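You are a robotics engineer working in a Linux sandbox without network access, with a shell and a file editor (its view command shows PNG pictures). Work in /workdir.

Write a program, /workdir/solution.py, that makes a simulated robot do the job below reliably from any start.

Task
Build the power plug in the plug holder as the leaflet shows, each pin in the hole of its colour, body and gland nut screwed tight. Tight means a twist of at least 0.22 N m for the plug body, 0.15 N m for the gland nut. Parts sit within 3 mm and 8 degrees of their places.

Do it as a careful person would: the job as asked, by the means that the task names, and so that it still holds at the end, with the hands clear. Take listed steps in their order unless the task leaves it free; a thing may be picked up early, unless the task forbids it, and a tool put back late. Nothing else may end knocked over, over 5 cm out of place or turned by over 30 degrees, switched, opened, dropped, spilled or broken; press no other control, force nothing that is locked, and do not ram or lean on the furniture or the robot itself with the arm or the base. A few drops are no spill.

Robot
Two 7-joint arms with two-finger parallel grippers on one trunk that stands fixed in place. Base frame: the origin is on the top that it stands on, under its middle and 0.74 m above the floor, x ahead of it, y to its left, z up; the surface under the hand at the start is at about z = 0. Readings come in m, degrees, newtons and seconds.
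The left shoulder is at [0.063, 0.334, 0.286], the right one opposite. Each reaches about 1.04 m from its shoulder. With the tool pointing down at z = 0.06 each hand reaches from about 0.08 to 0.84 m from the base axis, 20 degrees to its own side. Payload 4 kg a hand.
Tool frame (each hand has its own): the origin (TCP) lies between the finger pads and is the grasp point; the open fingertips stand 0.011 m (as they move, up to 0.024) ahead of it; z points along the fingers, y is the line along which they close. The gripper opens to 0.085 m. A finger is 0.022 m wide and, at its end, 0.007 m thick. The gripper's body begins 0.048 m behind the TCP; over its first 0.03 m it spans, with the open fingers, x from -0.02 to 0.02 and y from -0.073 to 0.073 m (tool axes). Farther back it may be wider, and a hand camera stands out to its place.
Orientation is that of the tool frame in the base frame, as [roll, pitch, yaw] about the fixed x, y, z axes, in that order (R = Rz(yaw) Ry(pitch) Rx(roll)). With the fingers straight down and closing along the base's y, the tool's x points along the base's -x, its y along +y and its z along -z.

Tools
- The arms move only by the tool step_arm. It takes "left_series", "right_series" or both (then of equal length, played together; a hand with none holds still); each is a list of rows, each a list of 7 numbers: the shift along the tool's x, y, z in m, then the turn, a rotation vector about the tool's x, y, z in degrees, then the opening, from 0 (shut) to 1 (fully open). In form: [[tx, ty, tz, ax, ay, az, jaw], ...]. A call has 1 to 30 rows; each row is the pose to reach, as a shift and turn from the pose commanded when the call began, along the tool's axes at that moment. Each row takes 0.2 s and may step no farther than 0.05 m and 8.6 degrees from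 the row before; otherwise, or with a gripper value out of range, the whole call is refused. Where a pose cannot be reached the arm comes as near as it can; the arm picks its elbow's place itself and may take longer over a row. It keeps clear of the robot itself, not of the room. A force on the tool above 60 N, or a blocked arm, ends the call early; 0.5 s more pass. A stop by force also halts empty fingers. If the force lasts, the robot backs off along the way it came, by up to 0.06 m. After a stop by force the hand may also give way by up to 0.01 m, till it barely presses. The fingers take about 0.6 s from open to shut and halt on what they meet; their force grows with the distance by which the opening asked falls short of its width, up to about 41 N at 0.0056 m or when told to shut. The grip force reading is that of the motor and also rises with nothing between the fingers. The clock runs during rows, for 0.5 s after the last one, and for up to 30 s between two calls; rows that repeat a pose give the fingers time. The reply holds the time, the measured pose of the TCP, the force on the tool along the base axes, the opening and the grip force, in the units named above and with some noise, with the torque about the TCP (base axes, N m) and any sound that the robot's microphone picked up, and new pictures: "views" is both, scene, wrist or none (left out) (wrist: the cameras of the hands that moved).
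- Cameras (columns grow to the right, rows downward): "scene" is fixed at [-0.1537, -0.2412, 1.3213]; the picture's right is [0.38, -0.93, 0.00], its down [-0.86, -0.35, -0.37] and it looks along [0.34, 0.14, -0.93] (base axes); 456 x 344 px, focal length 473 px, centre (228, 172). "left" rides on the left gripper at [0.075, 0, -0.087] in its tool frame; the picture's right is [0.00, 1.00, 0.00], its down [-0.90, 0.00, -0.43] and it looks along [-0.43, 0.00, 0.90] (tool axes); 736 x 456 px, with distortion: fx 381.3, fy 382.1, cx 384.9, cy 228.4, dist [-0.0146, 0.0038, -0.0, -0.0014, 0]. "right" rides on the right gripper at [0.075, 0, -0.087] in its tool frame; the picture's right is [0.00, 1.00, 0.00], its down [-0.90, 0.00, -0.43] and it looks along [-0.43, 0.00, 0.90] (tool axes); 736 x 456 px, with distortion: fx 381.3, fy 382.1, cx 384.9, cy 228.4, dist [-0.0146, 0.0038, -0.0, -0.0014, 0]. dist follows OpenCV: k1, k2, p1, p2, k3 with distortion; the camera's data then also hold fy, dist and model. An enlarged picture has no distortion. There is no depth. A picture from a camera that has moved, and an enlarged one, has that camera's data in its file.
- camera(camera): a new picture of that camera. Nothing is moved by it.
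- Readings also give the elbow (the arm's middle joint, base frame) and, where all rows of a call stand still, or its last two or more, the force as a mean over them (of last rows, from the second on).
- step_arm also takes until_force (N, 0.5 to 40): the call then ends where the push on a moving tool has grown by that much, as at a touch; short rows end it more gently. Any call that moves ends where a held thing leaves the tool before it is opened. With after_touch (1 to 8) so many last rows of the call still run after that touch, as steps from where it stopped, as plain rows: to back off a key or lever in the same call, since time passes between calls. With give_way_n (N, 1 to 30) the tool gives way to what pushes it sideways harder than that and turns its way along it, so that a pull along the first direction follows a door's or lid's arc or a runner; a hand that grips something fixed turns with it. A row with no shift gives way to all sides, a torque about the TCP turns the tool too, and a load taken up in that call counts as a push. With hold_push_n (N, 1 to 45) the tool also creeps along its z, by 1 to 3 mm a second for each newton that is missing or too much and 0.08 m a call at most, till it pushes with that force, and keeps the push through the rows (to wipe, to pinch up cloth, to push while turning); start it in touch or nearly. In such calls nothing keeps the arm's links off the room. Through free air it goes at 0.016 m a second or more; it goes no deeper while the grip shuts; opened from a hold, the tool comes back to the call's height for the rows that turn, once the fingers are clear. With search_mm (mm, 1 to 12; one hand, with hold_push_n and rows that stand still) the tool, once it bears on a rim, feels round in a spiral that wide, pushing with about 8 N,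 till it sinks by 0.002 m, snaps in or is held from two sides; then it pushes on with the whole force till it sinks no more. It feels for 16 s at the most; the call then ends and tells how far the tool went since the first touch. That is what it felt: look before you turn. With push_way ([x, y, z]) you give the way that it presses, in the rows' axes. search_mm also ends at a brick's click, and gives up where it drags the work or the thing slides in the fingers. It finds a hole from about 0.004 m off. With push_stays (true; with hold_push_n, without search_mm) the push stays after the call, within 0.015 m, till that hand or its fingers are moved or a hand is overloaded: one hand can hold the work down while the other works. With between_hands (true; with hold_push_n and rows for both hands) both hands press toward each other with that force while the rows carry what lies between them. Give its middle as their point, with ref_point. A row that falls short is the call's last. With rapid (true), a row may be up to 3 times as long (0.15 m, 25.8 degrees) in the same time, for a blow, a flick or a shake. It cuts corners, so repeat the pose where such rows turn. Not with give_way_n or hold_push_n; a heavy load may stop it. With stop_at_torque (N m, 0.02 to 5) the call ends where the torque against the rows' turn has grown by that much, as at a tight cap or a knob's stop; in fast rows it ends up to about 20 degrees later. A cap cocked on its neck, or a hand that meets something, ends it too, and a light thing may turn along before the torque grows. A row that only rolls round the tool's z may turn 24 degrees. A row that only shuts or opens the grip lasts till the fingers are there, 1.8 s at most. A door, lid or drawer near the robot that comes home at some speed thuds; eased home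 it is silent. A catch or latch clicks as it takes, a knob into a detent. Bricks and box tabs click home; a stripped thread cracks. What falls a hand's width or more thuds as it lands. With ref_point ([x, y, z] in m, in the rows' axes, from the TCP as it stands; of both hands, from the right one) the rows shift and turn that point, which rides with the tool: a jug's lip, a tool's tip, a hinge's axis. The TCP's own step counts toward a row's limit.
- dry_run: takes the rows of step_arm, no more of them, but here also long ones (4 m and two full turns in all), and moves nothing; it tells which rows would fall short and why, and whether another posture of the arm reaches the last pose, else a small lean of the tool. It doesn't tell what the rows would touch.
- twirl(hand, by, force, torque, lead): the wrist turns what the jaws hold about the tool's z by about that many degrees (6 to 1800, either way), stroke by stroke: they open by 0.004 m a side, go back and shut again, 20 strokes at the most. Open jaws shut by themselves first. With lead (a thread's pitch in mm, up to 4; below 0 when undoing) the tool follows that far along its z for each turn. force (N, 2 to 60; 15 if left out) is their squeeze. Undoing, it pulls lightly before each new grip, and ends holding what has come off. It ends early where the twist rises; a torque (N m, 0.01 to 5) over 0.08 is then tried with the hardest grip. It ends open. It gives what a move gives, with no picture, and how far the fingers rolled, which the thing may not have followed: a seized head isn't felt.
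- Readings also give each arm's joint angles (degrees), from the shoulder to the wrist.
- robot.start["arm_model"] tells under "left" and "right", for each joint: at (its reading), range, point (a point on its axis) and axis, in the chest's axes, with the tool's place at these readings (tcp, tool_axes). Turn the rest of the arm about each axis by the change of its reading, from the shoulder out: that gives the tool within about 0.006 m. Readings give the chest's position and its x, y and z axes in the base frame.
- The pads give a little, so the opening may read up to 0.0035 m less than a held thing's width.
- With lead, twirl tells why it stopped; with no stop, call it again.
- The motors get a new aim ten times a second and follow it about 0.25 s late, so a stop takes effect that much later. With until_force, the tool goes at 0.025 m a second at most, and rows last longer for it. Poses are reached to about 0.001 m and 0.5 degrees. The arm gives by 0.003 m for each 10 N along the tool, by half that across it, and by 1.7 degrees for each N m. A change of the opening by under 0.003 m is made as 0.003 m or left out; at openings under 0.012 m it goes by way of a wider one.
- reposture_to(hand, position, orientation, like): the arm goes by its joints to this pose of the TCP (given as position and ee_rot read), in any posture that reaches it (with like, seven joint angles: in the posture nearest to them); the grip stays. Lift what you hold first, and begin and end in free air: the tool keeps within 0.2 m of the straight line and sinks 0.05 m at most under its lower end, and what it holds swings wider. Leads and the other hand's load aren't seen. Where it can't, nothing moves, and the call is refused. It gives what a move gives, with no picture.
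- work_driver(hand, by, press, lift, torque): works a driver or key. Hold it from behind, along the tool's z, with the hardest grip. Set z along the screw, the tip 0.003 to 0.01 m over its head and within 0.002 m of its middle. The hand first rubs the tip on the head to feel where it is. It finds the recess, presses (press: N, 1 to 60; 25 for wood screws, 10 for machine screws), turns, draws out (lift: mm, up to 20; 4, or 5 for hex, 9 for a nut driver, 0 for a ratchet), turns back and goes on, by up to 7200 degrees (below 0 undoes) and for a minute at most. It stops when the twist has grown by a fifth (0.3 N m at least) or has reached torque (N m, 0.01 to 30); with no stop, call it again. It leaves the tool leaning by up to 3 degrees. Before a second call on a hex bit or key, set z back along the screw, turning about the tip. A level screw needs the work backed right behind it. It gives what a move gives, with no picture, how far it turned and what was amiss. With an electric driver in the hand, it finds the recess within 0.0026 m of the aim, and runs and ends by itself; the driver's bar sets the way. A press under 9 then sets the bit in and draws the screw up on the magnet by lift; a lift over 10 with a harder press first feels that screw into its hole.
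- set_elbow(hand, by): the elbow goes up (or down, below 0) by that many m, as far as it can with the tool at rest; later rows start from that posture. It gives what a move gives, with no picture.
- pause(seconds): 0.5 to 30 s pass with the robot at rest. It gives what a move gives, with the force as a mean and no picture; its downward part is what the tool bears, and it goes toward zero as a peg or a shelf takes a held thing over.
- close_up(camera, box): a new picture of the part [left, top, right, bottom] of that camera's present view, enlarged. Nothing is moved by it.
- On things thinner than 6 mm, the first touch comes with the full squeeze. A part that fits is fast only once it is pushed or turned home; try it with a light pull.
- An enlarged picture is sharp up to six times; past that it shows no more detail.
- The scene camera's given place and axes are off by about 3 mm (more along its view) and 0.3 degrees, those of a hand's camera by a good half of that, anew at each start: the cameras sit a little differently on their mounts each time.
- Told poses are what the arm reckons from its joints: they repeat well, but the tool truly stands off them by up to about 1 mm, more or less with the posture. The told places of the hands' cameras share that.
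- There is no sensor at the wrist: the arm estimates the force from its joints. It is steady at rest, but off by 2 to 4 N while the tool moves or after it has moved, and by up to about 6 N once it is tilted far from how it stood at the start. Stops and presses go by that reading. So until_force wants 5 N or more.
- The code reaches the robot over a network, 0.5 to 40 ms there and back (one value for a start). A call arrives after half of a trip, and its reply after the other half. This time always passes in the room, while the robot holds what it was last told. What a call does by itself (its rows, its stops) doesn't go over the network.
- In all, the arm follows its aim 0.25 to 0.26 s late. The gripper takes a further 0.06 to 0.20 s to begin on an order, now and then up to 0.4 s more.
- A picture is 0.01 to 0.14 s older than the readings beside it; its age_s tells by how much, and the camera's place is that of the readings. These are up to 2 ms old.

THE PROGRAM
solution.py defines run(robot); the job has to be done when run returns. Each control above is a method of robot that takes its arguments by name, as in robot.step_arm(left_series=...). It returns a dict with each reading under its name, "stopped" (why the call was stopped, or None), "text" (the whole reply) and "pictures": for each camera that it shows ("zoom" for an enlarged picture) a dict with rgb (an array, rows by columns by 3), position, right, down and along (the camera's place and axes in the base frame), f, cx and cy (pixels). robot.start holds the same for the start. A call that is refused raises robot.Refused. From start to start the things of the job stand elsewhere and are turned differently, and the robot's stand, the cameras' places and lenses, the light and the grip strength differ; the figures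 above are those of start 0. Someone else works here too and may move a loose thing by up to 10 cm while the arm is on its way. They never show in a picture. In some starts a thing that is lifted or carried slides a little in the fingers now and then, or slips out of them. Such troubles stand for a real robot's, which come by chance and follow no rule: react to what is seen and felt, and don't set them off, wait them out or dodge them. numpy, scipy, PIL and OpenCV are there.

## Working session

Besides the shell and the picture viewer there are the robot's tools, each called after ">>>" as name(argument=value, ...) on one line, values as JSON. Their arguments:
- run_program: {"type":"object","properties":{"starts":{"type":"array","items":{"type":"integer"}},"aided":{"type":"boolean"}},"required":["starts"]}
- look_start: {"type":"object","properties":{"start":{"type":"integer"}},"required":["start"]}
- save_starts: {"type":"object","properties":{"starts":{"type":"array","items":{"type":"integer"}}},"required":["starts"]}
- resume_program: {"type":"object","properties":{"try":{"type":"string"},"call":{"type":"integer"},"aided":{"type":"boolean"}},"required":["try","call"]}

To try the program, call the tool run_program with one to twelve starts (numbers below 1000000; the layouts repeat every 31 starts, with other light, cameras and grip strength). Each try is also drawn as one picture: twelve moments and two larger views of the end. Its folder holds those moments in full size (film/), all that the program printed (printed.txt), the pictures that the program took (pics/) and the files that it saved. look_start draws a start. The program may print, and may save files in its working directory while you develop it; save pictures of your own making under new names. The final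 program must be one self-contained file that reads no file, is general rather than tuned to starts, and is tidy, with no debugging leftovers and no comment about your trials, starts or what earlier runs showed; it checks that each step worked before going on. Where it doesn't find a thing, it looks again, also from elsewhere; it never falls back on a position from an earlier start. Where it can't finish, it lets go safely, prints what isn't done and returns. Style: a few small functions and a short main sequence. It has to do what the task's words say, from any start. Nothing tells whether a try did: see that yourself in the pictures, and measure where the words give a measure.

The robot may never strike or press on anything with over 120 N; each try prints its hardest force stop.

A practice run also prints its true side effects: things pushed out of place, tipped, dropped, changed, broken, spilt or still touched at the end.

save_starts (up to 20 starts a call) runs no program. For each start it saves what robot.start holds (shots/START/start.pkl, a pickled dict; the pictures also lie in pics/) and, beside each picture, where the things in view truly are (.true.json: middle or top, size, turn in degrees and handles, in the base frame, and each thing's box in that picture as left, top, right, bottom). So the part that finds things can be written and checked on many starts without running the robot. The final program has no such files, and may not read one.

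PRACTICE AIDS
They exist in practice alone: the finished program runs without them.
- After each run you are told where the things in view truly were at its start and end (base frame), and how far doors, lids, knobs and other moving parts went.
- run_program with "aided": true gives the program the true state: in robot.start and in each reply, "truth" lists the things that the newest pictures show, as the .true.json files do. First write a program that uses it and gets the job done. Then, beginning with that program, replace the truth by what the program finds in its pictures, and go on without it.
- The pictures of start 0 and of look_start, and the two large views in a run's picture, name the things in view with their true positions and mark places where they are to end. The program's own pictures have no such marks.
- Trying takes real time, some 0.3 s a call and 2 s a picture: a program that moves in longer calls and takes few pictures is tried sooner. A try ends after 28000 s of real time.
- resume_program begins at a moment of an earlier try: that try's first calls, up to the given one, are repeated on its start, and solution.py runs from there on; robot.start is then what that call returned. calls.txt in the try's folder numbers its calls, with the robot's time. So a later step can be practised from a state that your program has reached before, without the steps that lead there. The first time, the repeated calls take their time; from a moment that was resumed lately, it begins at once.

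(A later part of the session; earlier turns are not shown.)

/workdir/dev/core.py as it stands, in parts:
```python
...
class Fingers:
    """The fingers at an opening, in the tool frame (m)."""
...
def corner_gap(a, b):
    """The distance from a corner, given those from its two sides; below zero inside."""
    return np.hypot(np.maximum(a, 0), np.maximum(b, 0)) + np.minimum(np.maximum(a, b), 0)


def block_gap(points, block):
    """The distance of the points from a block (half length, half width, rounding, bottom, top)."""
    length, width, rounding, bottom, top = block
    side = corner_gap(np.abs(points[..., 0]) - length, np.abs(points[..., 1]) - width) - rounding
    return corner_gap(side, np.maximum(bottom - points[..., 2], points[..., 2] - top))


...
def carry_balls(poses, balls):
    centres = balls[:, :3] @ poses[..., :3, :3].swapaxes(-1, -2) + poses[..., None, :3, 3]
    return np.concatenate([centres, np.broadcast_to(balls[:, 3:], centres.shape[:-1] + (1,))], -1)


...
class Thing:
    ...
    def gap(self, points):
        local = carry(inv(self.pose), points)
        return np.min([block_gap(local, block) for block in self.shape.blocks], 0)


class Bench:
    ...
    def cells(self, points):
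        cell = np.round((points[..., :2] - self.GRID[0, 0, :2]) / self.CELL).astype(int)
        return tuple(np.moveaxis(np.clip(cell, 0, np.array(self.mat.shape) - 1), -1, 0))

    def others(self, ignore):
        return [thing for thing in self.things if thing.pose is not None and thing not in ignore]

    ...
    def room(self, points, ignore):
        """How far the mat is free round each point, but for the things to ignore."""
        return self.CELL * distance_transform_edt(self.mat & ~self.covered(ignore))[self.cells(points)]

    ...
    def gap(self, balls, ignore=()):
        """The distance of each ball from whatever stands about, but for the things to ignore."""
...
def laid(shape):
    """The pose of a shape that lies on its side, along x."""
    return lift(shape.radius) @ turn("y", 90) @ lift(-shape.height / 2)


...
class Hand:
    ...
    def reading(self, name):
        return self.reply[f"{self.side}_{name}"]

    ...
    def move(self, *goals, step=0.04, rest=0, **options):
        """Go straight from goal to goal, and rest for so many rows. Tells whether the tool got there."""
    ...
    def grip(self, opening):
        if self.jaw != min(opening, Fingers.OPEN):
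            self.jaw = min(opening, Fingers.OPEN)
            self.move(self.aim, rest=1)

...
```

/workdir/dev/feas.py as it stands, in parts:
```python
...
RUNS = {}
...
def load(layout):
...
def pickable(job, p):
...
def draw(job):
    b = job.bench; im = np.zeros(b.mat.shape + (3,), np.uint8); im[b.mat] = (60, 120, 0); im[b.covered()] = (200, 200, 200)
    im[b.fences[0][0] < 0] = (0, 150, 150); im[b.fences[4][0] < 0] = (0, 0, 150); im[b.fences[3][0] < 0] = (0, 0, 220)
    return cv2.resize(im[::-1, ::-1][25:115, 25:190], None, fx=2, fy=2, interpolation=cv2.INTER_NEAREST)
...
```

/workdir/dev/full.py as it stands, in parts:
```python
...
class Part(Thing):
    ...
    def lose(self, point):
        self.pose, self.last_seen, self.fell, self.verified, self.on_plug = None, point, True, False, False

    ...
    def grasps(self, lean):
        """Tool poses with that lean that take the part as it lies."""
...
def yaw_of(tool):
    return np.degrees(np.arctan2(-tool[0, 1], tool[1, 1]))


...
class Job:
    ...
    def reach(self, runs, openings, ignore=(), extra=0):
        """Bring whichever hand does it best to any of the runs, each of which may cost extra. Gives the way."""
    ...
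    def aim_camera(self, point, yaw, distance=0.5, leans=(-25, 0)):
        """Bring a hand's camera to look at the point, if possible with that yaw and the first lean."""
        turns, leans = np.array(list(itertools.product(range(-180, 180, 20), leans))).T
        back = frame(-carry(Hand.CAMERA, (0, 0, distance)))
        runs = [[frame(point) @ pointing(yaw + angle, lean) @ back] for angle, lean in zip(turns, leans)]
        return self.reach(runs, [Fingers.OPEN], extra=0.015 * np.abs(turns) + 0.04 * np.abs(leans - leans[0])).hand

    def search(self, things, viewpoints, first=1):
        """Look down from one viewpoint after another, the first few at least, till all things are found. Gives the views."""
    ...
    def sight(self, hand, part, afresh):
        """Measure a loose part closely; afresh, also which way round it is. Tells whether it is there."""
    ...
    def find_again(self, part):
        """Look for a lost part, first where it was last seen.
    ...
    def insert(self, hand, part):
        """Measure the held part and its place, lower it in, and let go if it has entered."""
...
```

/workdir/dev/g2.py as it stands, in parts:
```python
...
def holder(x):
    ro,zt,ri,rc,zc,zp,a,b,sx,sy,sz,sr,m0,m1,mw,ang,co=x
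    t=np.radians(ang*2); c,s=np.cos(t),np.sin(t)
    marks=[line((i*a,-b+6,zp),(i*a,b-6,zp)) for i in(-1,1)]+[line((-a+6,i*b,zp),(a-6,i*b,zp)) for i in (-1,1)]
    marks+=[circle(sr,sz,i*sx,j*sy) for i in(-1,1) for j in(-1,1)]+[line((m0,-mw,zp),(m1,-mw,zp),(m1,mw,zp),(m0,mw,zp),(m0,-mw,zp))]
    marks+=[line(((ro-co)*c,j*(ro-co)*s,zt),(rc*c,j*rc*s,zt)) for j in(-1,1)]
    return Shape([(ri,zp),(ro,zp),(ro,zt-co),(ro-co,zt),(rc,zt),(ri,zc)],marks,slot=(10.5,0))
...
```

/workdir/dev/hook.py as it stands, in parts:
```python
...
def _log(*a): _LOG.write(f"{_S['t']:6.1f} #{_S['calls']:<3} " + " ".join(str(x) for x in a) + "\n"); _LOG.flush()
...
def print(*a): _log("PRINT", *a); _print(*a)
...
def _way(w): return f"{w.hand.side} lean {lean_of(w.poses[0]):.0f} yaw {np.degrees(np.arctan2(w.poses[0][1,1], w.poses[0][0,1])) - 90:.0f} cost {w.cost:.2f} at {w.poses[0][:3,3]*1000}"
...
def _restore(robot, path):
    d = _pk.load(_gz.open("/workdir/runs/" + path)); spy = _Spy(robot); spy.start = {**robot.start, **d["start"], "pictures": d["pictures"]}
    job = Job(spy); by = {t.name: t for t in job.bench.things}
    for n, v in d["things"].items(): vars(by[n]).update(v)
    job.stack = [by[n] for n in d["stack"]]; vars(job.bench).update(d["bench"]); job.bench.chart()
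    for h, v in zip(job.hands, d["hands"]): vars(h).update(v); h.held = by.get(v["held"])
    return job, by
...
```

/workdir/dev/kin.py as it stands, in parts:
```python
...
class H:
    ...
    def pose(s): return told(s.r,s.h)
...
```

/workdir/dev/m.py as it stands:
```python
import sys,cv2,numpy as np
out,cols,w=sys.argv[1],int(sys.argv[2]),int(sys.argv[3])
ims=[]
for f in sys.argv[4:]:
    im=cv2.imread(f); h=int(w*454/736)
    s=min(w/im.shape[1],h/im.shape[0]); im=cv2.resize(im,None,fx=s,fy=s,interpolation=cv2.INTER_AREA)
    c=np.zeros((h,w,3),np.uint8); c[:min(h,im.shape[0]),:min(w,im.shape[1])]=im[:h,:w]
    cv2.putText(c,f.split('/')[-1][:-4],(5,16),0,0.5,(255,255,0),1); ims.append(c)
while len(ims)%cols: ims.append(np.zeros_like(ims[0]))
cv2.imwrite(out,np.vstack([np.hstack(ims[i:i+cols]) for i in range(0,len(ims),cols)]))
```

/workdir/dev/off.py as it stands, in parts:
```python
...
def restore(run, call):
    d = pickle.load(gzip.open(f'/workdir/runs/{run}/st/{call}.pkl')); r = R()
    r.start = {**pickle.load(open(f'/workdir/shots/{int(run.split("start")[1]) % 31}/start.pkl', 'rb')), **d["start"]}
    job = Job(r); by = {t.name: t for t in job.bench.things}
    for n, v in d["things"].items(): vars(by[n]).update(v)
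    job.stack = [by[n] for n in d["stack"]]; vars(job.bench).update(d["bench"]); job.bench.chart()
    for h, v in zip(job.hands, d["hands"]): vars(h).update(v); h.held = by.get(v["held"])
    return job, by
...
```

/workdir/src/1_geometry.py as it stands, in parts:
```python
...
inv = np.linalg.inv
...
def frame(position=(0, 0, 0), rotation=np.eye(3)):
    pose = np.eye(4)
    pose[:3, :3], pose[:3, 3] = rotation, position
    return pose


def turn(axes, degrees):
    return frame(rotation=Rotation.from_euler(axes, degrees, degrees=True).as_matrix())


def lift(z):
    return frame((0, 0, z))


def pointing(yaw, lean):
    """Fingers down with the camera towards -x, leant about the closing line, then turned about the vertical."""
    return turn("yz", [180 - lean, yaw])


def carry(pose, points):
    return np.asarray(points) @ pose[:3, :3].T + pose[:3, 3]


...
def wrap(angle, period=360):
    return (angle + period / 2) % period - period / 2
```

```bash
cd /workdir && python3 dev/m.py dev/a.png 2 736 runs/055_start87/pics/027_left.png runs/055_start87/pics/037_left.png $(ls runs/055_start87/pics/3[4-9]*t.png | head -2); cd dev; cat > t20.py <<'E'
from feas import *
job, by = restore('055_start87', 278); b = job.bench
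cv2.imwrite('b.png', cv2.resize(draw(job), None, fx=3, fy=3, interpolation=cv2.INTER_NEAREST))
p = by["body"]; print(p.centre, job.holder.pose[:3, 3], p.pose[:3, 2])
def blockers(run, opening, ignore):
    balls = carry_balls(np.array(run), Fingers(opening).balls()); pts = balls[..., :3]; cells = b.cells(balls); out = {}
    for i, (f, top) in enumerate(b.fences): out[f"f{i}"] = corner_gap(f[cells], pts[..., 2] - top) - balls[..., 3]
    for t in b.others(ignore): out[t.name] = t.gap(pts) - balls[..., 3]
    out["floor"] = pts[..., 2] - balls[..., 3]
    return " ".join(f"{k}:{v.min()*1000:.0f}(b{v.min(0).argmin()})" for k, v in out.items() if v.min() < 0 and "pin" not in k)
p.cramped=True
for lean in (0, 30, -30, 45, -45):
    for tool in p.grasps(lean):
        print(lean, round(yaw_of(tool)), [blockers([p.pose @ turn("z", roll) @ inv(p.pose) @ tool], p.loose, [p]) for roll in (0, -30, 30)])
E
python3 t20.py; grep -h "plan body" ../runs/0[45]*_start{25,56}/log.txt | cut -c1-120
```

```text
[0.44 0.41 0.03] [ 0.24  0.12 -0.  ] [-0.12  0.99  0.  ]
0 97 ['f0:-12(b18) f1:-12(b30) f4:-33(b30)', 'f4:-12(b22)', 'f0:-21(b30) f1:-33(b30) f2:-43(b32) f3:-3(b32) f4:-62(b35)']
0 -83 ['f0:-12(b4) f1:-12(b13) f4:-33(b13)', 'f4:-12(b5)', 'f0:-21(b13) f1:-33(b13) f2:-43(b15) f3:-3(b15) f4:-62(b35)']
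30 97 ['f0:-12(b24) f1:-1(b30) f4:-18(b26)', '', 'f0:-22(b30) f1:-23(b32) f2:-13(b33) f3:-12(b33) f4:-51(b32)']
30 -83 ['f0:-12(b7) f1:-13(b13) f4:-33(b13)', 'f4:-12(b8)', 'f0:-22(b13) f1:-33(b13) f2:-3(b13) f4:-43(b15)']
-30 97 ['f0:-12(b18) f1:-13(b30) f4:-33(b30)', 'f4:-12(b19)', 'f0:-22(b30) f1:-33(b30) f2:-3(b30) f3:-12(b33) f4:-43(b32)']
-30 -83 ['f0:-12(b1) f1:-1(b13) f4:-18(b11)', '', 'f0:-22(b13) f1:-23(b15) f2:-3(b15) f3:-14(b16) f4:-51(b15)']
45 97 ['f0:-12(b24) f2:-4(b33) f4:-18(b26)', 'f4:-12(b24)', 'f0:-18(b26) f1:-17(b33) f2:-54(b33) f3:-14(b33) f4:-43(b32)']
45 -83 ['f0:-12(b7) f1:-1(b13) f4:-18(b9)', 'f4:-12(b8)', 'f0:-18(b9) f1:-13(b13) f2:-1(b13) f4:-33(b15)']
-45 97 ['f0:-12(b18) f1:-1(b30) f4:-18(b26)', 'f4:-12(b19)', 'f0:-18(b26) f1:-13(b30) f2:-1(b30) f4:-46(b33)']
-45 -83 ['f0:-12(b1) f4:-18(b11)', 'f4:-12(b1)', 'f0:-18(b11) f1:-13(b15) f2:-6(b35) f4:-46(b16)']
 938.5 #489 plan body None [0.0s]
 938.5 #489 plan body None [0.1s]
 989.3 #511 plan body None [0.1s]
1020.9 #523 plan body None [0.1s]
1051.5 #535 plan body None [0.1s]
1087.8 #548 plan body left lean 30 yaw -82 cost 1.42 at [433.32 400.95  43.58] [0.4s]
1114.6 #565 plan body None [0.1s]
1150.8 #578 plan body None [0.1s]
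1184.4 #589 plan body None [0.0s]
1219.7 #602 plan body None [0.0s]
1331.4 #653 plan body None [0.0s]
1469.6 #708 plan body None [1.1s]
1469.6 #708 plan body None [1.1s]
1469.6 #708 plan body None [1.1s]
1469.6 #708 plan body None [1.1s]
1469.6 #708 plan body None [1.1s]
 445.4 #288 plan body None [0.0s]
 445.4 #288 plan body left lean -30 yaw -262 cost 1.17 at [430.94 400.74  41.7 ] [0.9s]
```

View /workdir/dev/a.png

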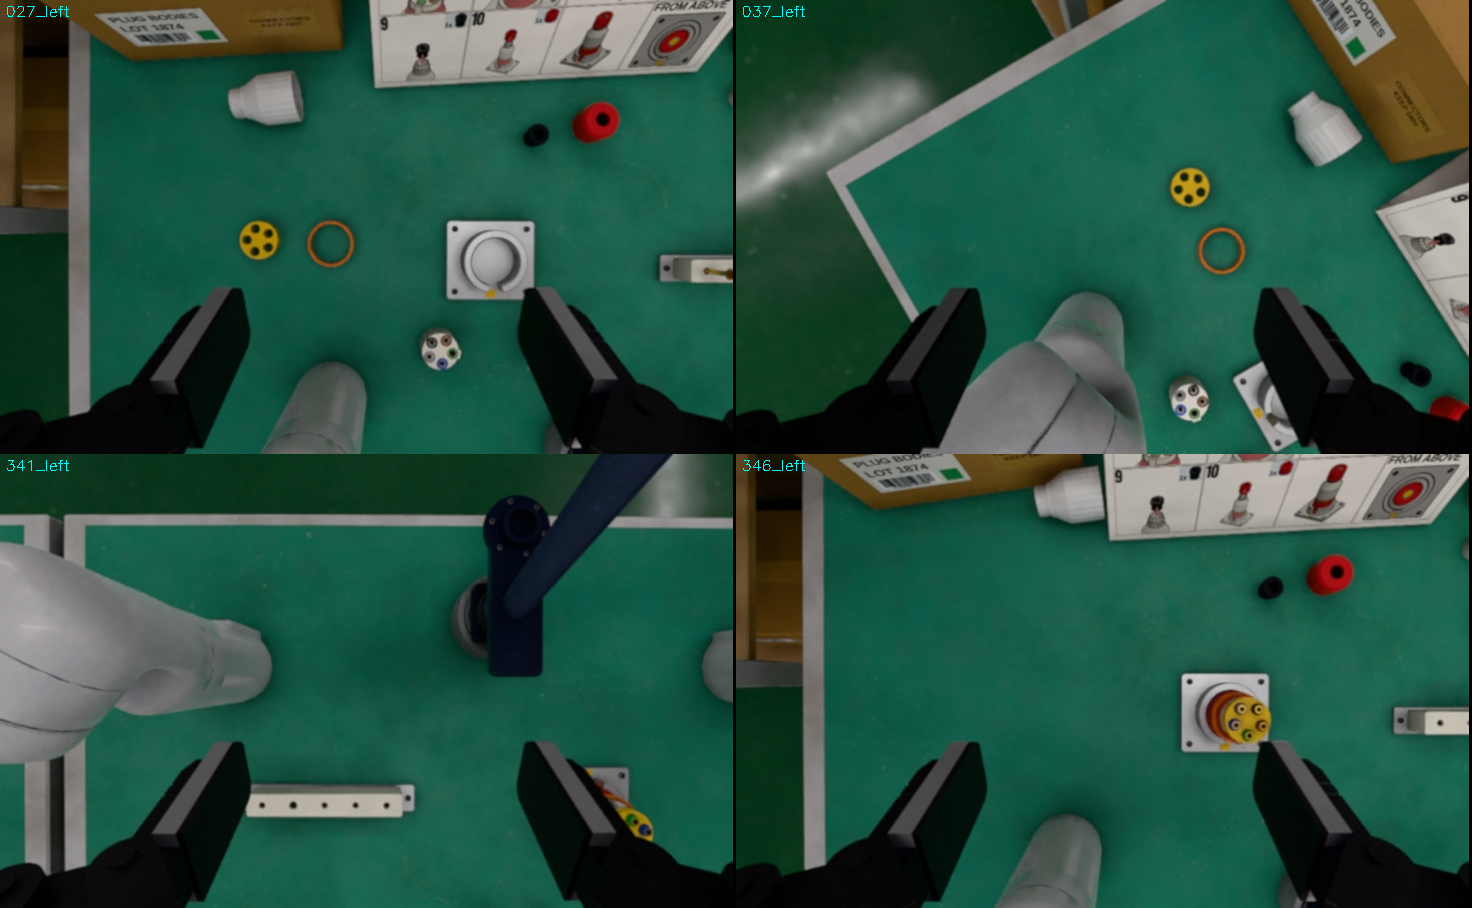

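View /workdir/dev/b.png

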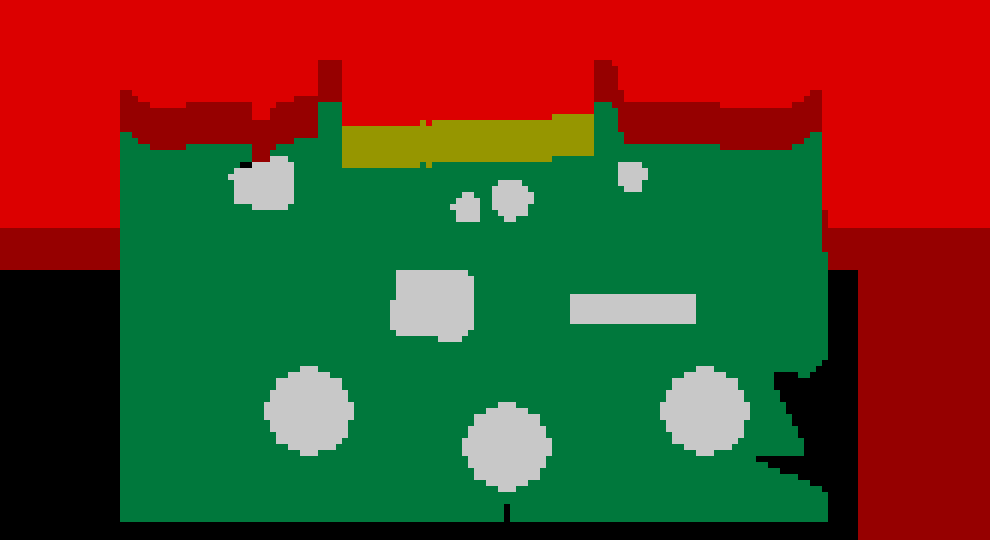

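```bash
cd /workdir && python3 - <<'E'
import glob,re,collections
tot=collections.Counter(); rows=[]
for d in sorted(glob.glob('runs/0[3-5]*_start*')):
    try: L=open(d+'/log.txt').read().split('\n')
    except: continue
    forced=any('DROP' in l for l in L)
    for i,l in enumerate(L):
        m=re.search(r'PRINT Trying again: the (.*) slipped out',l)
        if m:
            name=m.group(1); ev=[]
            for k in L[i+1:]:
                if 'STATE build_in' in k or 'slipped out' in k or 'Not done' in k: 
                    if 'Not done' in k: ev.append('FAIL')
                    break
                if 'STATE shove' in k: ev.append('shove')
                if "can't be found" in k: ev.append('nf')
                t=re.search(r'search \d+ .*true \[(.*?)\] yaw (\S+) tilt (\S+)',k)
                if t and not any(e.startswith('[') for e in ev): ev.append('[%s t%s]'%(' '.join(t.group(1).split()),t.group(3)))
            tot[name.split()[-1], forced]+=1
            if any(e in('shove','nf','FAIL') for e in ev): rows.append((d[5:],forced,name,' '.join(ev)[:100]))
print(sorted(tot.items()), sum(tot.values()))
for r in rows: print(*r)
E
ls -d runs/0[3-5]*_start* | wc -l
```

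```text
[(('body', False), 7), (('body', True), 2), (('carrier', False), 6), (('carrier', True), 4), (('grommet', False), 3), (('grommet', True), 1), (('nut', False), 1), (('nut', True), 1), (('pin', False), 25), (('pin', True), 34), (('retainer', False), 2), (('retainer', True), 2), (('ring', False), 4), (('ring', True), 3), (('shell', False), 3), (('shell', True), 10)] 108
035_start0 False shell FAIL
037_start0 False carrier FAIL
039_start3 False grommet FAIL
040_start3 False ring FAIL
047_start11 False brown pin nf nf
047_start14 False black pin nf nf nf nf nf nf nf nf FAIL
047_start17 False brown pin nf nf nf nf FAIL
047_start19 False body FAIL
049_start21 True shell nf nf nf nf nf nf nf nf FAIL
049_start22 True brown pin nf nf nf nf nf nf nf nf nf nf nf nf
049_start22 True grommet nf nf nf nf nf nf nf nf nf nf FAIL
049_start24 True brown pin nf nf nf nf nf nf nf nf
049_start6 True shell nf nf nf nf nf nf nf nf nf nf nf nf nf nf nf nf nf nf nf nf nf nf nf nf nf nf nf nf FAIL
050_start22 True grey pin [151. -198. 5. t86] FAIL
050_start25 True body [435. 400. 29. t109] shove shove shove shove shove FAIL
050_start26 True shell [9. 79. 30. t88] shove
050_start26 True retainer [194. 335. 12. t15] shove shove shove shove shove shove nf
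050_start27 True green pin [113. -11. 6. t87] shove
050_start27 True black pin [97. 6. 5. t86] shove
050_start6 True brown pin [49. 96. 5. t86] FAIL
051_start57 False body [201. 133. 29. t102] FAIL
052_start37 False grommet [-4. -213. 13. t82] nf
055_start81 False green pin [422. 15. 6. t87] nf nf nf shove nf nf nf FAIL
055_start88 False shell [-73. 39. 28. t89] nf shove nf shove nf shove nf shove nf shove nf shove FAIL
107
```

```bash
cd /workdir && cat dev/drop.py dev/exp.py dev/x_res.py; cat dev/build.sh; python3 dev/m.py dev/a.png 2 700 runs/055_start87/pics/0*_scene.png runs/055_start87/film/$(ls runs/055_start87/film | tail -1); ls runs/055_start87/film
```

```text
# ======== practice only: let go of a part in mid-carry, to exercise the recovery
_D = dict(plan=None, carried=0)
_step0 = Hand.step
def _step(h, poses, **o):
    if _D["plan"] is None:
        rng = np.random.default_rng(int(abs(sum(h.robot.start["right_joint angles"])) * 1000) + int(h.robot.start["pictures"]["scene"]["rgb"].sum()) + SEED)
        _D["plan"] = {t.name: rng.uniform(0.04, 0.26) for t in h.bench.things if rng.random() < (P_PIN if "pin" in t.name else P_OTHER)}
    if not h.held: _D["carried"] = 0
    elif not o and h.held.name in _D["plan"]:
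        run_ = _D["carried"] + np.cumsum(np.linalg.norm(np.diff(np.array([h.aim, *poses])[:, :3, 3], axis=0), axis=1)); _D["carried"] = run_[-1]
        k = int(np.searchsorted(run_, _D["plan"][h.held.name]))
        if k < len(poses):
            del _D["plan"][h.held.name]; poses = poses[:k + 2]; part = h.held
            rows = [[*c[:3, 3], *rotvec(c), min(1, (part.width + 0.012) / 0.085) if i >= k - 1 else 0] for i, c in enumerate(inv(h.aim) @ poses)]
            h.aim = poses[-1]; _log("DROP", part.name, (poses[k][:3, 3] * 1000).round())
            h.robot.step_arm(views="none", **{f"{h.side}_series": rows}); h.robot.pause(seconds=2)
            return h.call("pause", seconds=0.5)
    return _step0(h, poses, **o)
Hand.step = _step
_bi = Job.build_in
def _bi2(j, part):
    try: _bi(j, part)
    except Trouble:
        _log("LOST", part.name, _true(part.name))
        if not part.is_pin: raise
        for h in j.hands:
            if h.held: j.set_down(h, part)
Job.build_in = _bi2
def print(*a): _log("PRINT", *a)
SEED, P_PIN, P_OTHER = 2, 0.8, 0.45

def run(robot):
    job, by = _restore(robot, "053_start76/st/440.pkl")
    g = by["grommet"]; g.pose, g.on_plug, g.fell = g.place, True, False
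    try:
        for part in job.parts[len(job.stack) - 1:]: job.build_in(part)
    except Trouble as t: print("Not done", t)
    job.withdraw(); _log("END")
cd /workdir; cat src/[1-6]*.py > dev/core.py
if [ -f src/7_job.py ]; then cat src/[1-7]*.py > dev/full.py; cat dev/full.py "$@" > solution.py; python3 -c "import solution"; fi
00_0s.png
01_45s.png
02_98s.png
03_142s.png
04_203s.png
05_286s.png
06_442s.png
07_615s.png
08_813s.png
09_955s.png
10_1120s.png
11_1268s.png
```

View /workdir/dev/a.png

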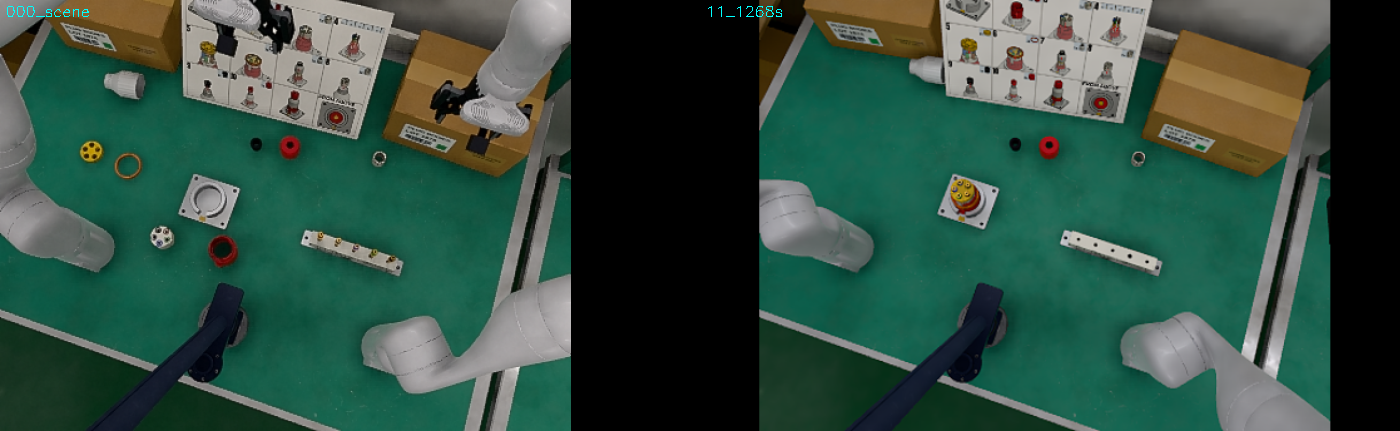

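```bash
cd /workdir/dev && cat > cov.py <<'E'
from feas import *
import collections
def contact(job, p):
    b = job.bench; pts = carry(p.pose, p.shape.hull); balls = np.insert(pts, 3, 0, axis=1); out = {}
    out["wall"] = b.fences[0][0][b.cells(pts)].min(); k = b.fences[0][0][b.cells(pts)].argmin()
    name = "carton" if b.fences[4][0][b.cells(pts[k])] < 0.025 else "leaflet"; out[name] = out.pop("wall")
    out["mast"] = min(block_gap(carry(inv(pose), pts), blk).min() for pose, blk in b.MAST[:2])
    out["base"] = min(np.linalg.norm((pts - f)[:, :2], axis=1).min() - 0.047 for f in b.feet[1:])
    for t in b.others([p]):
        if t.pose[2, 3] < 0.005 or t.name == "holder": out[t.name if t.name in ("holder", "rack") else "part"] = min(out.get("part", 9) if t.name not in ("holder", "rack") else 9, t.gap(pts).min())
    k = min(out, key=out.get); return k, out[k]
def samples(seed, count):
    rng = np.random.default_rng(seed)
    for n in range(count):
        if n % 12 == 0: layout = int(rng.choice(sorted(RUNS))); job, by = load(layout); home = {p: p.pose for p in job.parts}
        i = rng.choice([0, 0, 1, 1, 3, 3, 4, 5, 7, 8, 9, 9, 10, 11, 12]); p = job.parts[i]; job.stack = [job.holder]
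        for q in job.parts: q.pose = home[q]; q.on_plug = q.fell = q.cramped = False
        for q in job.parts[:i]: q.pose = q.place; job.stack.append(q)
        flat = p.shape.height < p.shape.radius
        while True:
            rest = np.eye(4) if flat or not p.is_pin and rng.random() < 0.15 else laid(p.shape)
            p.pose = frame((rng.uniform(-0.09, 0.56), rng.uniform(-0.5, 0.55), 0)) @ turn("z", rng.uniform(0, 360)) @ rest
            k, g = contact(job, p)
            if 0 < g < 0.012 and k != "part" and np.linalg.norm((p.centre - job.holder.pose[:3, 3])[:2]) < 0.35 and job.bench.mat[job.bench.cells(p.centre)]: break
        p.fell = True
        yield layout, job, p, k
if __name__ == "__main__":
    for layout, job, p, k in samples(int(sys.argv[1]), int(sys.argv[2])):
        c, a = p.centre * 1000, np.degrees(np.arctan2(p.pose[1, 2], p.pose[0, 2])) if p.lying else 999
        print(layout, p.name.split()[-1], k, pickable(job, p), c.round(), round(a), flush=True)
E
(timeout 500 python3 cov.py 1 150 > f0.txt 2>&1 &) ; timeout 500 python3 cov.py 2 150 > f1.txt 2>&1; sleep 20; cat f0.txt f1.txt | awk '{print $3, $4}' | sort | uniq -c; cat f0.txt f1.txt | grep -v " ok \| cok " | sort -k3,3 -k2,2 | head -120
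```

```text
      1 base cok
      8 base cshove-NO
      9 base cshove-ok
     30 base ok
      1 carton cok
      4 carton cshove-NO
      2 carton cshove-ok
      5 carton ok
      5 holder cok
      2 holder cshove-ok
     51 holder ok
      6 leaflet cok
      3 leaflet cshove-NO
      7 leaflet cshove-ok
     30 leaflet ok
      7 mast cok
      4 mast cshove-NO
     10 mast cshove-ok
     16 mast ok
      1 mast rcok
      2 rack cok
      3 rack cshove-NO
      4 rack cshove-ok
     26 rack ok
3 cage base cshove-NO [ 16. 275.  14.] -107
5 cage base cshove-ok [122. 359.  14.] -169
11 carrier base cshove-NO [  1. 380.  22.] -71
11 carrier base cshove-ok [ 35. 255.  22.] 99
25 carrier base cshove-ok [ 40. 251.  22.] -21
4 carrier base cshove-ok [ 53. 410.  22.] -114
11 grommet base cshove-ok [128. 358.  14.] 146
16 grommet base cshove-ok [118. 364.  14.] 136
9 nut base cshove-ok [115. 388.  22.] 97
22 pin base cshove-ok [ 98. 287.   7.] 41
23 pin base cshove-ok [ 65. 272.   7.] 180
5 pin base cshove-NO [-12. 303.   7.] -22
7 pin base cshove-NO [ 91. 379.   7.] 162
20 shell base cshove-NO [-25. 332.  29.] 162
22 shell base cshove-NO [ 19. 262.  30.] -37
22 shell base cshove-NO [-31. 338.  30.] -59
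5 shell base cshove-NO [ 16. 260.  30.] -33
11 carrier carton cshove-ok [441. 369.  22.] -73
25 carrier carton cshove-NO [489. 314.  22.] 115
3 carrier carton cshove-ok [553. 238.  22.] -74
5 carrier carton cshove-NO [472. 471.  22.] 74
28 pin carton cshove-NO [451. 168.   7.] -85
9 pin carton cshove-NO [517. 400.   7.] -173
14 pin holder cshove-ok [349.  50.   7.] 79
5 pin holder cshove-ok [191. 185.   7.] 132
11 grommet leaflet cshove-ok [435. -24.  14.] 87
20 grommet leaflet cshove-ok [422. 102.  14.] 53
23 grommet leaflet cshove-ok [488. 118.  14.] -102
23 nut leaflet cshove-ok [505. 220.  22.] 54
28 nut leaflet cshove-ok [405.  97.  22.] -110
11 pin leaflet cshove-ok [435.  99.   7.] 104
16 pin leaflet cshove-NO [523. 166.   7.] 83
23 pin leaflet cshove-ok [497. -53.   7.] 111
25 pin leaflet cshove-NO [455.  66.   7.] -78
28 pin leaflet cshove-NO [444. 176.   7.] 84
25 body mast cshove-ok [87. -1. 29.] 79
14 cage mast cshove-ok [ 4. 76. 14.] -127
4 cage mast cshove-ok [ 73. -10.  14.] 158
5 carrier mast cshove-ok [ 66. -49.  22.] 64
11 grommet mast cshove-ok [-39.  67.  14.] -79
5 grommet mast cshove-ok [ 68. -37.  14.] 45
5 grommet mast cshove-ok [15. 68. 14.] 28
5 nut mast cshove-ok [74. -3. 22.] -96
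25 pin mast cshove-NO [-70. -19.   7.] 133
28 pin mast cshove-NO [-12.  81.   7.] 148
4 pin mast cshove-ok [-33.  65.   7.] 174
14 retainer mast rcok [-55.  52.   6.] 999
11 shell mast cshove-NO [-69. -43.  30.] -63
11 shell mast cshove-NO [82. 39. 30.] -54
16 shell mast cshove-ok [69. 44. 30.] 125
11 carrier rack cshove-ok [132. -89.  22.] -71
20 carrier rack cshove-ok [ 190. -173.   22.] 86
28 carrier rack cshove-NO [ 137. -307.   22.] -106
11 grommet rack cshove-ok [189. -38.  14.] -179
23 nut rack cshove-ok [ 306. -140.   22.] -18
14 shell rack cshove-NO [ 295. -210.   30.] 4
22 shell rack cshove-NO [ 241. -218.   30.] -1
```

```bash
cd /workdir && cat > dev/x_res.py <<'E'

def run(robot):
    job, by = _restore(robot, "055_start81/st/101.pkl")
    def look(p):
        p.lose(p.centre if p.pose is not None else p.last_seen); job.find_again(p); job.sight(job.aim_camera(p.centre, 180, 0.25), p, True)
    def draw(p, along, lean, z):
        axis = np.degrees(np.arctan2(p.pose[1, 2], p.pose[0, 2])); c0 = p.centre
        spot = carry(p.pose, (0, 0, z)); spot[2] = 2 * p.shape.radius
        bearings = axis + (0 if along else 90) + np.array([0, 180])
        goals = np.array([c0 + 0.06 * np.array([np.cos(b), np.sin(b), 0]) for b in np.radians(bearings)])
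        k = job.bench.room(goals, [p]).argmax(); shift = goals[k] - c0
        runs = [[frame(spot + s) @ pointing(bearings[k] + yaw, l) @ lift(-Fingers(0).tip) for s in (shift, 0, [0, 0, 0.02], [0, 0, 0.08])] for yaw in (0, 180, 90, 270) for l in {lean, -lean}]
        way = job.reach(runs, [0], [p], extra=[yaw in (90, 270) for yaw in (0, 180, 90, 270) for l in {lean, -lean}]); hand = way.hand
        hand.grip(0); hand.move(way.poses[2], step=0.02)
        hand.move(lift(-0.008) @ way.poses[1], until_force=7, step=0.003); f0 = hand.reading("ft_force"); z0 = (hand.pose - way.poses[1])[2, 3]
        ok = hand.move(frame(shift) @ hand.aim, until_force=15, step=0.005); f1 = hand.reading("ft_force")
        hand.move(lift(0.08) @ hand.aim, step=0.02); look(p)
        d = p.centre - c0; u = shift / 0.06
        _log("RESULT", p.name, "along" if along else "across", _way(way), "yawrel", wrap(yaw_of(way.poses[0]) - bearings[k]), ok, f0, f1, round(z0 * 1000, 1), "moved", round(d @ u * 1000), "side", round(np.cross(u, d)[2] * 1000), "turn", round(wrap(np.degrees(np.arctan2(p.pose[1, 2], p.pose[0, 2])) - axis)))
    try:
        pin, body = by["green pin"], by["body"]
        look(pin)
        for a in ((1, 0, 0.04), (0, 0, 0.05), (1, 45, 0.07), (0, 45, 0.05)):
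            try: draw(pin, *a)
            except Trouble as t: _log("RESULT", t)
        look(body)
        for a in ((0, 0, 0.025), (1, 0, 0.025), (0, 45, 0.025), (1, 45, 0.025)):
            try: draw(body, *a)
            except Trouble as t: _log("RESULT", t)
    except Trouble as t: print("Not done", t)
    _log("END")
E
sh dev/build.sh dev/hook.py dev/x_res.py
```

```text
(no output)
```

>>> resume_program(try="055_start81", call=101, aided=true)

```text
start 81: the program ran to its end; ended at 477 s after 149 calls; force stops 0; side effects: none; picture: runs/056_start81/film.png
truly, at the start (base frame, m): plug shell middle [0.214, 0.144, 0.032], turned -167.0 degrees; contact carrier middle [0.335, 0.064, 0.015], turned 130.0 degrees; green contact pin middle [0.23, -0.348, 0.049], turned -90.0 degrees; brown contact pin middle [0.23, -0.234, 0.048], turned -90.0 degrees; black contact pin middle [0.23, -0.386, 0.048], turned -90.0 degrees; grey contact pin middle [0.23, -0.272, 0.048], turned -90.0 degrees; blue contact pin middle [0.23, -0.31, 0.048], turned -90.0 degrees; pin retainer middle [0.277, 0.25, 0.006], turned -165.0 degrees; sealing ring middle [0.129, -0.059, 0.004], turned 172.0 degrees; clamping cage middle [0.304, -0.397, 0.012], turned 122.0 degrees; cable grommet middle [0.289, -0.136, 0.013], turned -70.0 degrees; plug body middle [0.087, 0.088, 0.03], turned 179.0 degrees; gland nut middle [0.149, -0.165, 0.017], turned -15.0 degrees; leaflet middle [0.527, -0.057, 0.133], turned -100.0 degrees; parts carton middle [0.605, -0.44, 0.075], turned -92.0 degrees; parts carton middle [0.605, 0.36, 0.075], turned -87.0 degrees
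truly, at the end (base frame, m): plug shell middle [0.238, 0.025, 0.042], turned -90.0 degrees; contact carrier middle [0.239, 0.025, 0.069], turned -90.0 degrees; green contact pin middle [0.382, -0.031, 0.006], turned 154.0 degrees; brown contact pin middle [0.23, -0.234, 0.048], turned -90.0 degrees; black contact pin middle [0.23, -0.386, 0.048], turned -90.0 degrees; grey contact pin middle [0.23, -0.272, 0.048], turned -90.0 degrees; blue contact pin middle [0.23, -0.31, 0.048], turned -90.0 degrees; pin retainer middle [0.277, 0.25, 0.006], turned -165.0 degrees; sealing ring middle [0.129, -0.059, 0.004], turned 172.0 degrees; clamping cage middle [0.304, -0.397, 0.012], turned 122.0 degrees; cable grommet middle [0.289, -0.136, 0.013], turned -70.0 degrees; plug body middle [0.077, 0.097, 0.029], turned 144.0 degrees; gland nut middle [0.149, -0.165, 0.017], turned -15.0 degrees; leaflet middle [0.528, -0.057, 0.133], turned -100.0 degrees
```

```bash
cd /workdir && grep -E "RESULT|STOP|PRINT|search|Error" runs/056_start81/log.txt | cut -c1-250
```

```text
 180.7 #5   search 1 green pin [422.  15.   7.] tilt 90; true [422.  15.   6.] yaw -127 tilt 87  [[-2.0, -1.0, 0.8], [0.6, -0.6, -1.1]] [0.6s]
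 213.7 #20  search 1 green pin [389. -37.   7.] tilt 90; true [389. -36.   6.] yaw -126 tilt 88  [[-2.0, -1.0, 0.8], [0.6, -0.6, -1.1]] [0.6s]
 218.6 #23  RESULT green pin along left lean 0 yaw -33 cost 2.79 at [387.6  -37.37  37.3 ] yawrel 90.0 True [0.7, 1.1, 5.1] [0.9, 2.2, 4.8] -4.5 moved 60 side 0 turn 0
 242.0 #31     step_arm STOP stopped in row 10 (right hand): until_force [-1.   0.3  0.9] z 0.0332 []
 255.3 #38  search 1 green pin [390. -35.   7.] tilt 90; true [389. -34.   6.] yaw -127 tilt 88  [[-2.0, -1.0, 0.8], [0.6, -0.6, -1.1]] [0.6s]
 260.5 #41  RESULT green pin across right lean 0 yaw -33 cost 0.92 at [343.42   3.97  37.3 ] yawrel 179.99999999999994 True [-1.0, 0.3, 0.9] [0.3, 0.1, 0.4] -4.1 moved 1 side 0 turn 0
 282.8 #50     step_arm STOP stopped in row 9 (left hand): until_force [-0.9 -1.5  2.6] z 0.0346 []
 293.3 #56  search 1 green pin [388. -36.   7.] tilt 90; true [388. -35.   6.] yaw -126 tilt 88  [[-2.0, -1.0, 0.8], [0.6, -0.6, -1.1]] [0.6s]
 298.2 #59  RESULT green pin along left lean -45 yaw -124 cost 1.33 at [361.21 -76.42  30.3 ] yawrel 0.0 True [-0.9, -1.5, 2.6] [1.5, 0.1, 1.1] 4.3 moved 0 side 0 turn 0
 306.7 #63     step_arm STOP stopped in row 9 (left hand): until_force [-0.6 -0.8  4. ] z 0.0337 []
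 317.1 #69  search 1 green pin [382. -32.   7.] tilt 90; true [382. -31.   6.] yaw 64 tilt 87  [[-2.0, -1.0, 0.8], [0.6, -0.6, -1.1]] [0.6s]
 321.9 #72  RESULT green pin across left lean -45 yaw -124 cost 2.88 at [333.61  -9.55  30.3 ] yawrel 90.0 True [-0.6, -0.8, 4.0] [-0.6, -3.5, 1.2] 3.4 moved 8 side 0 turn 2
 326.6 #75  search 1 body [87. 87. 29.] tilt 90; true [87. 88. 30.] yaw 89 tilt 90  [[-2.0, -1.0, 0.8], [0.6, -0.6, -1.1]] [0.7s]
 353.8 #87     step_arm STOP stopped in row 10 (right hand): until_force [0.8 0.3 2.6] z 0.0823 []
 374.9 #96  search 1 body [87. 85. 29.] tilt 90; true [88. 86. 30.] yaw -174 tilt 90  [[-2.0, -1.0, 0.8], [0.6, -0.6, -1.1]] [1.0s]
 379.3 #99  RESULT body across right lean 0 yaw -263 cost 0.90 at [ 95.13 148.56  82.9 ] yawrel 0.0 True [0.8, 0.3, 2.6] [-1.0, -1.0, 1.5] -0.6 moved -3 side -1 turn 0
 403.0 #109    step_arm STOP stopped in row 10 (right hand): until_force [-0.3  0.5  2.8] z 0.0822 []
 421.2 #118 search 1 body [82. 82. 29.] tilt 90; true [81. 83. 29.] yaw 120 tilt 109  [[-2.0, -1.0, 0.8], [0.6, -0.6, -1.1]] [1.0s]
 425.4 #121 RESULT body along right lean 0 yaw -173 cost 0.72 at [162.62  93.62  82.9 ] yawrel 180.0 True [-0.3, 0.5, 2.8] [-2.7, 0.4, 1.4] -0.7 moved -7 side -2 turn 1
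 433.9 #125    step_arm STOP stopped in row 5 (left hand): until_force [ 1.5 -1.1 -3. ] z 0.0898 []
 444.6 #131 search 1 body [78. 97. 29.] tilt 90; true [78. 97. 29.] yaw 54 tilt 108  [[-2.0, -1.0, 0.8], [0.6, -0.6, -1.1]] [0.6s]
 448.9 #134 RESULT body across left lean 45 yaw -172 cost 1.19 at [103.87 145.87  75.9 ] yawrel 90.0 True [1.5, -1.1, -3.0] [-0.5, -0.3, -4.9] 13.9 moved 14 side 1 turn 9
 457.1 #138    step_arm STOP stopped in row 5 (left hand): until_force [ 0.7 -0.1 -0.8] z 0.0901 []
 472.9 #146 search 1 body [78. 96. 29.] tilt 90; true [77. 97. 29.] yaw 54 tilt 109  [[-2.0, -1.0, 0.8], [0.6, -0.6, -1.1]] [1.0s]
 477.1 #149 RESULT body along left lean 45 yaw -164 cost 0.30 at [165.45 122.07  75.9 ] yawrel 180.0 True [0.7, -0.1, -0.8] [0.2, 1.0, -4.3] 14.2 moved -1 side 0 turn 0
```

```bash
cd /workdir && python3 - <<'E'
s=open('dev/x_res.py').read()
s=s.replace('''ok = hand.move(frame(shift) @ hand.aim, until_force=15, step=0.005)''','''hand.move(lift(-0.002) @ hand.aim); f0 = hand.reading("ft_force")
        ok = hand.move(frame(shift) @ hand.aim, until_force=20, step=0.005)''').replace("lift(-0.008) @ way.poses[1]","lift(-0.012) @ way.poses[1]")
s=s.replace("((1, 0, 0.04), (0, 0, 0.05), (1, 45, 0.07), (0, 45, 0.05))","((1, 45, 0.04), (0, 0, 0.05), (0, 45, 0.05), (0, 30, 0.075))")
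s=s.replace("spot[2] = 2 * p.shape.radius","spot[2] = carry(p.pose, p.shape.hull)[:, 2].max()")
s=s.replace("    except Trouble as t: print(","""        nut = by["nut"]; ret = by["retainer"]
        for a in ((0, 0, 0.012), (0, 45, 0.012)):
            try: draw(ret, *a)
            except Trouble as t: _log("RESULT", t)
    except Trouble as t: print(""")
s=s.replace("frame(spot + s) @","frame(spot + s + [0, 0, abs(l) / 5000]) @")
open('dev/x_res.py','w').write(s)
E
sh dev/build.sh dev/hook.py dev/x_res.py
```

```text
(no output)
```

>>> resume_program(try="055_start81", call=101, aided=true)

```text
start 81: the program ran to its end; ended at 483 s after 156 calls; force stops 0; side effects: none; picture: runs/057_start81/film.png
truly, at the start (base frame, m): plug shell middle [0.214, 0.144, 0.032], turned -167.0 degrees; contact carrier middle [0.335, 0.064, 0.015], turned 130.0 degrees; green contact pin middle [0.23, -0.348, 0.049], turned -90.0 degrees; brown contact pin middle [0.23, -0.234, 0.048], turned -90.0 degrees; black contact pin middle [0.23, -0.386, 0.048], turned -90.0 degrees; grey contact pin middle [0.23, -0.272, 0.048], turned -90.0 degrees; blue contact pin middle [0.23, -0.31, 0.048], turned -90.0 degrees; pin retainer middle [0.277, 0.25, 0.006], turned -165.0 degrees; sealing ring middle [0.129, -0.059, 0.004], turned 172.0 degrees; clamping cage middle [0.304, -0.397, 0.012], turned 122.0 degrees; cable grommet middle [0.289, -0.136, 0.013], turned -70.0 degrees; plug body middle [0.087, 0.088, 0.03], turned 179.0 degrees; gland nut middle [0.149, -0.165, 0.017], turned -15.0 degrees; leaflet middle [0.527, -0.057, 0.133], turned -100.0 degrees; parts carton middle [0.605, -0.44, 0.075], turned -92.0 degrees; parts carton middle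 [0.605, 0.36, 0.075], turned -87.0 degrees
truly, at the end (base frame, m): plug shell middle [0.238, 0.025, 0.042], turned -90.0 degrees; contact carrier middle [0.239, 0.025, 0.069], turned -90.0 degrees; green contact pin middle [0.388, 0.014, 0.006], turned 32.0 degrees; brown contact pin middle [0.23, -0.234, 0.048], turned -90.0 degrees; black contact pin middle [0.23, -0.386, 0.048], turned -90.0 degrees; grey contact pin middle [0.23, -0.272, 0.048], turned -90.0 degrees; blue contact pin middle [0.23, -0.31, 0.048], turned -90.0 degrees; pin retainer middle [0.323, 0.298, 0.006], turned -152.0 degrees; sealing ring middle [0.129, -0.059, 0.004], turned 172.0 degrees; clamping cage middle [0.304, -0.397, 0.012], turned 122.0 degrees; cable grommet middle [0.289, -0.136, 0.013], turned -70.0 degrees; plug body middle [0.13, 0.136, 0.029], turned 98.0 degrees; gland nut middle [0.149, -0.165, 0.017], turned -15.0 degrees; parts carton middle [0.605, 0.36, 0.075], turned -87.0 degrees; leaflet middle [0.527, -0.057, 0.133], turned -100.0 degrees
```

```bash
cd /workdir && grep -E "RESULT|STOP|PRINT|Error" runs/057_start81/log.txt | cut -c1-250;  grep search runs/057_start81/log.txt | cut -c1-120
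```

```text
 185.6 #8   RESULT neither hand has room there
 194.1 #12     step_arm STOP stopped in row 11 (left hand): until_force [ 1.6  1.  -0.7] z 0.0335 []
 209.4 #22  RESULT green pin across left lean 0 yaw -155 cost 0.11 at [375.6   -4.16  37.88] yawrel -180.0 True [1.2, 1.6, 3.0] [0.9, -0.1, -1.8] -4.4 moved 20 side -1 turn 3
 209.4 #22  RESULT neither hand has room there
 217.8 #26     step_arm STOP stopped in row 11 (left hand): until_force [-1.3 -2.5  0.2] z 0.0326 []
 233.1 #36  RESULT green pin across left lean -30 yaw -152 cost 0.10 at [394.43 -20.94  41.09] yawrel 180.0 True [-0.4, -2.1, 4.1] [0.0, -2.0, 4.3] -8.5 moved 59 side 2 turn 5
 266.2 #51     step_arm STOP stopped in row 11 (right hand): until_force [-1.1  2.5  1.5] z 0.0824 []
 295.9 #66  RESULT body across right lean 0 yaw -263 cost 0.91 at [ 95.2  148.65  83.8 ] yawrel 0.0 True [-1.8, 2.9, 5.0] [-0.9, 0.4, 0.7] -1.4 moved 27 side 1 turn 0
 325.6 #78     step_arm STOP stopped in row 10 (right hand): until_force [1.1 1.  2.5] z 0.082 []
 351.5 #92  RESULT body along right lean 0 yaw -173 cost 0.72 at [157.72 122.55  83.53] yawrel 180.0 True [0.7, 0.7, 6.0] [-2.5, 2.1, 4.1] -1.5 moved 58 side 1 turn 0
 367.4 #97     step_arm STOP stopped in row 11 (left hand): until_force [ 0.4 -1.2 -0.1] z 0.0818 []
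 383.2 #107 RESULT body across left lean 45 yaw -263 cost 0.25 at [150.17 166.07  85.19] yawrel 0.0 True [1.8, -1.2, 4.2] [-1.1, -1.6, -0.4] -3.4 moved 17 side 0 turn 0
 394.4 #111    step_arm STOP stopped in row 9 (left hand): until_force [ 1.   0.5 -1.4] z 0.0829 []
 410.1 #121 RESULT body along left lean 45 yaw -173 cost 0.22 at [110.09 135.63  85.2 ] yawrel 0.0 True [0.8, 0.2, 3.9] [0.7, -0.4, -2.7] -2.3 moved 10 side 3 turn -1
 435.2 #131    step_arm STOP stopped in row 10 (right hand): until_force [0.1 0.3 1.2] z 0.0352 []
 454.1 #141 RESULT retainer across right lean 0 yaw -90 cost 0.70 at [279.12 311.02  35.9 ] yawrel -180.0 True [-0.2, -0.4, 3.9] [0.0, -4.3, 5.3] -0.7 moved 44 side 2 turn 95
 464.6 #145    step_arm STOP stopped in row 10 (right hand): until_force [ 1.  -1.3 -0.4] z 0.0362 []
 482.5 #156 RESULT retainer across right lean 45 yaw -265 cost 1.30 at [338.59 283.52  37.32] yawrel 90.0 True [0.6, -0.5, 1.7] [-0.5, -0.8, -0.3] -1.1 moved 46 side -2 turn 171
 180.4 #5   search 1 green pin [317. -22.   7.] tilt 90; true [317. -22.   6.] yaw 114 tilt 87  [[-2.0, -1.0, 0.8], [0.6
 204.6 #19  search 1 green pin [337. -15.   7.] tilt 90; true [337. -14.   6.] yaw -63 tilt 87  [[-2.0, -1.0, 0.8], [0.6
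 228.0 #33  search 1 green pin [388.  15.   7.] tilt 90; true [388.  14.   6.] yaw -58 tilt 88  [[-2.0, -1.0, 0.8], [0.6
 237.8 #39  search 1 body [86. 87. 29.] tilt 90; true [87. 88. 30.] yaw 89 tilt 90  [[-2.0, -1.0, 0.8], [0.6, -0.6, -1.1
 291.8 #63  search 1 body [ 84. 114.  29.] tilt 90; true [ 84. 115.  30.] yaw 7 tilt 90  [[-2.0, -1.0, 0.8], [0.6, -0.6,
 347.8 #89  search 1 body [141. 121.  29.] tilt 90; true [141. 122.  29.] yaw 7 tilt 90  [[-2.0, -1.0, 0.8], [0.6, -0.6,
 379.3 #104 search 1 body [139. 139.  29.] tilt 90; true [139. 140.  30.] yaw 7 tilt 90  [[-2.0, -1.0, 0.8], [0.6, -0.6,
 406.0 #118 search 1 body [131. 135.  29.] tilt 90; true [130. 136.  29.] yaw 8 tilt 108  [[-2.0, -1.0, 0.8], [0.6, -0.6
 449.2 #138 search 1 retainer [278. 294.   6.] tilt 0; true [277. 295.   6.] yaw 106 tilt 0  [[-2.0, -1.0, 0.8], [0.6, -
 478.4 #153 search 1 retainer [323. 298.   6.] tilt 0; true [323. 298.   6.] yaw 118 tilt 0  [[-2.0, -1.0, 0.8], [0.6, -
```

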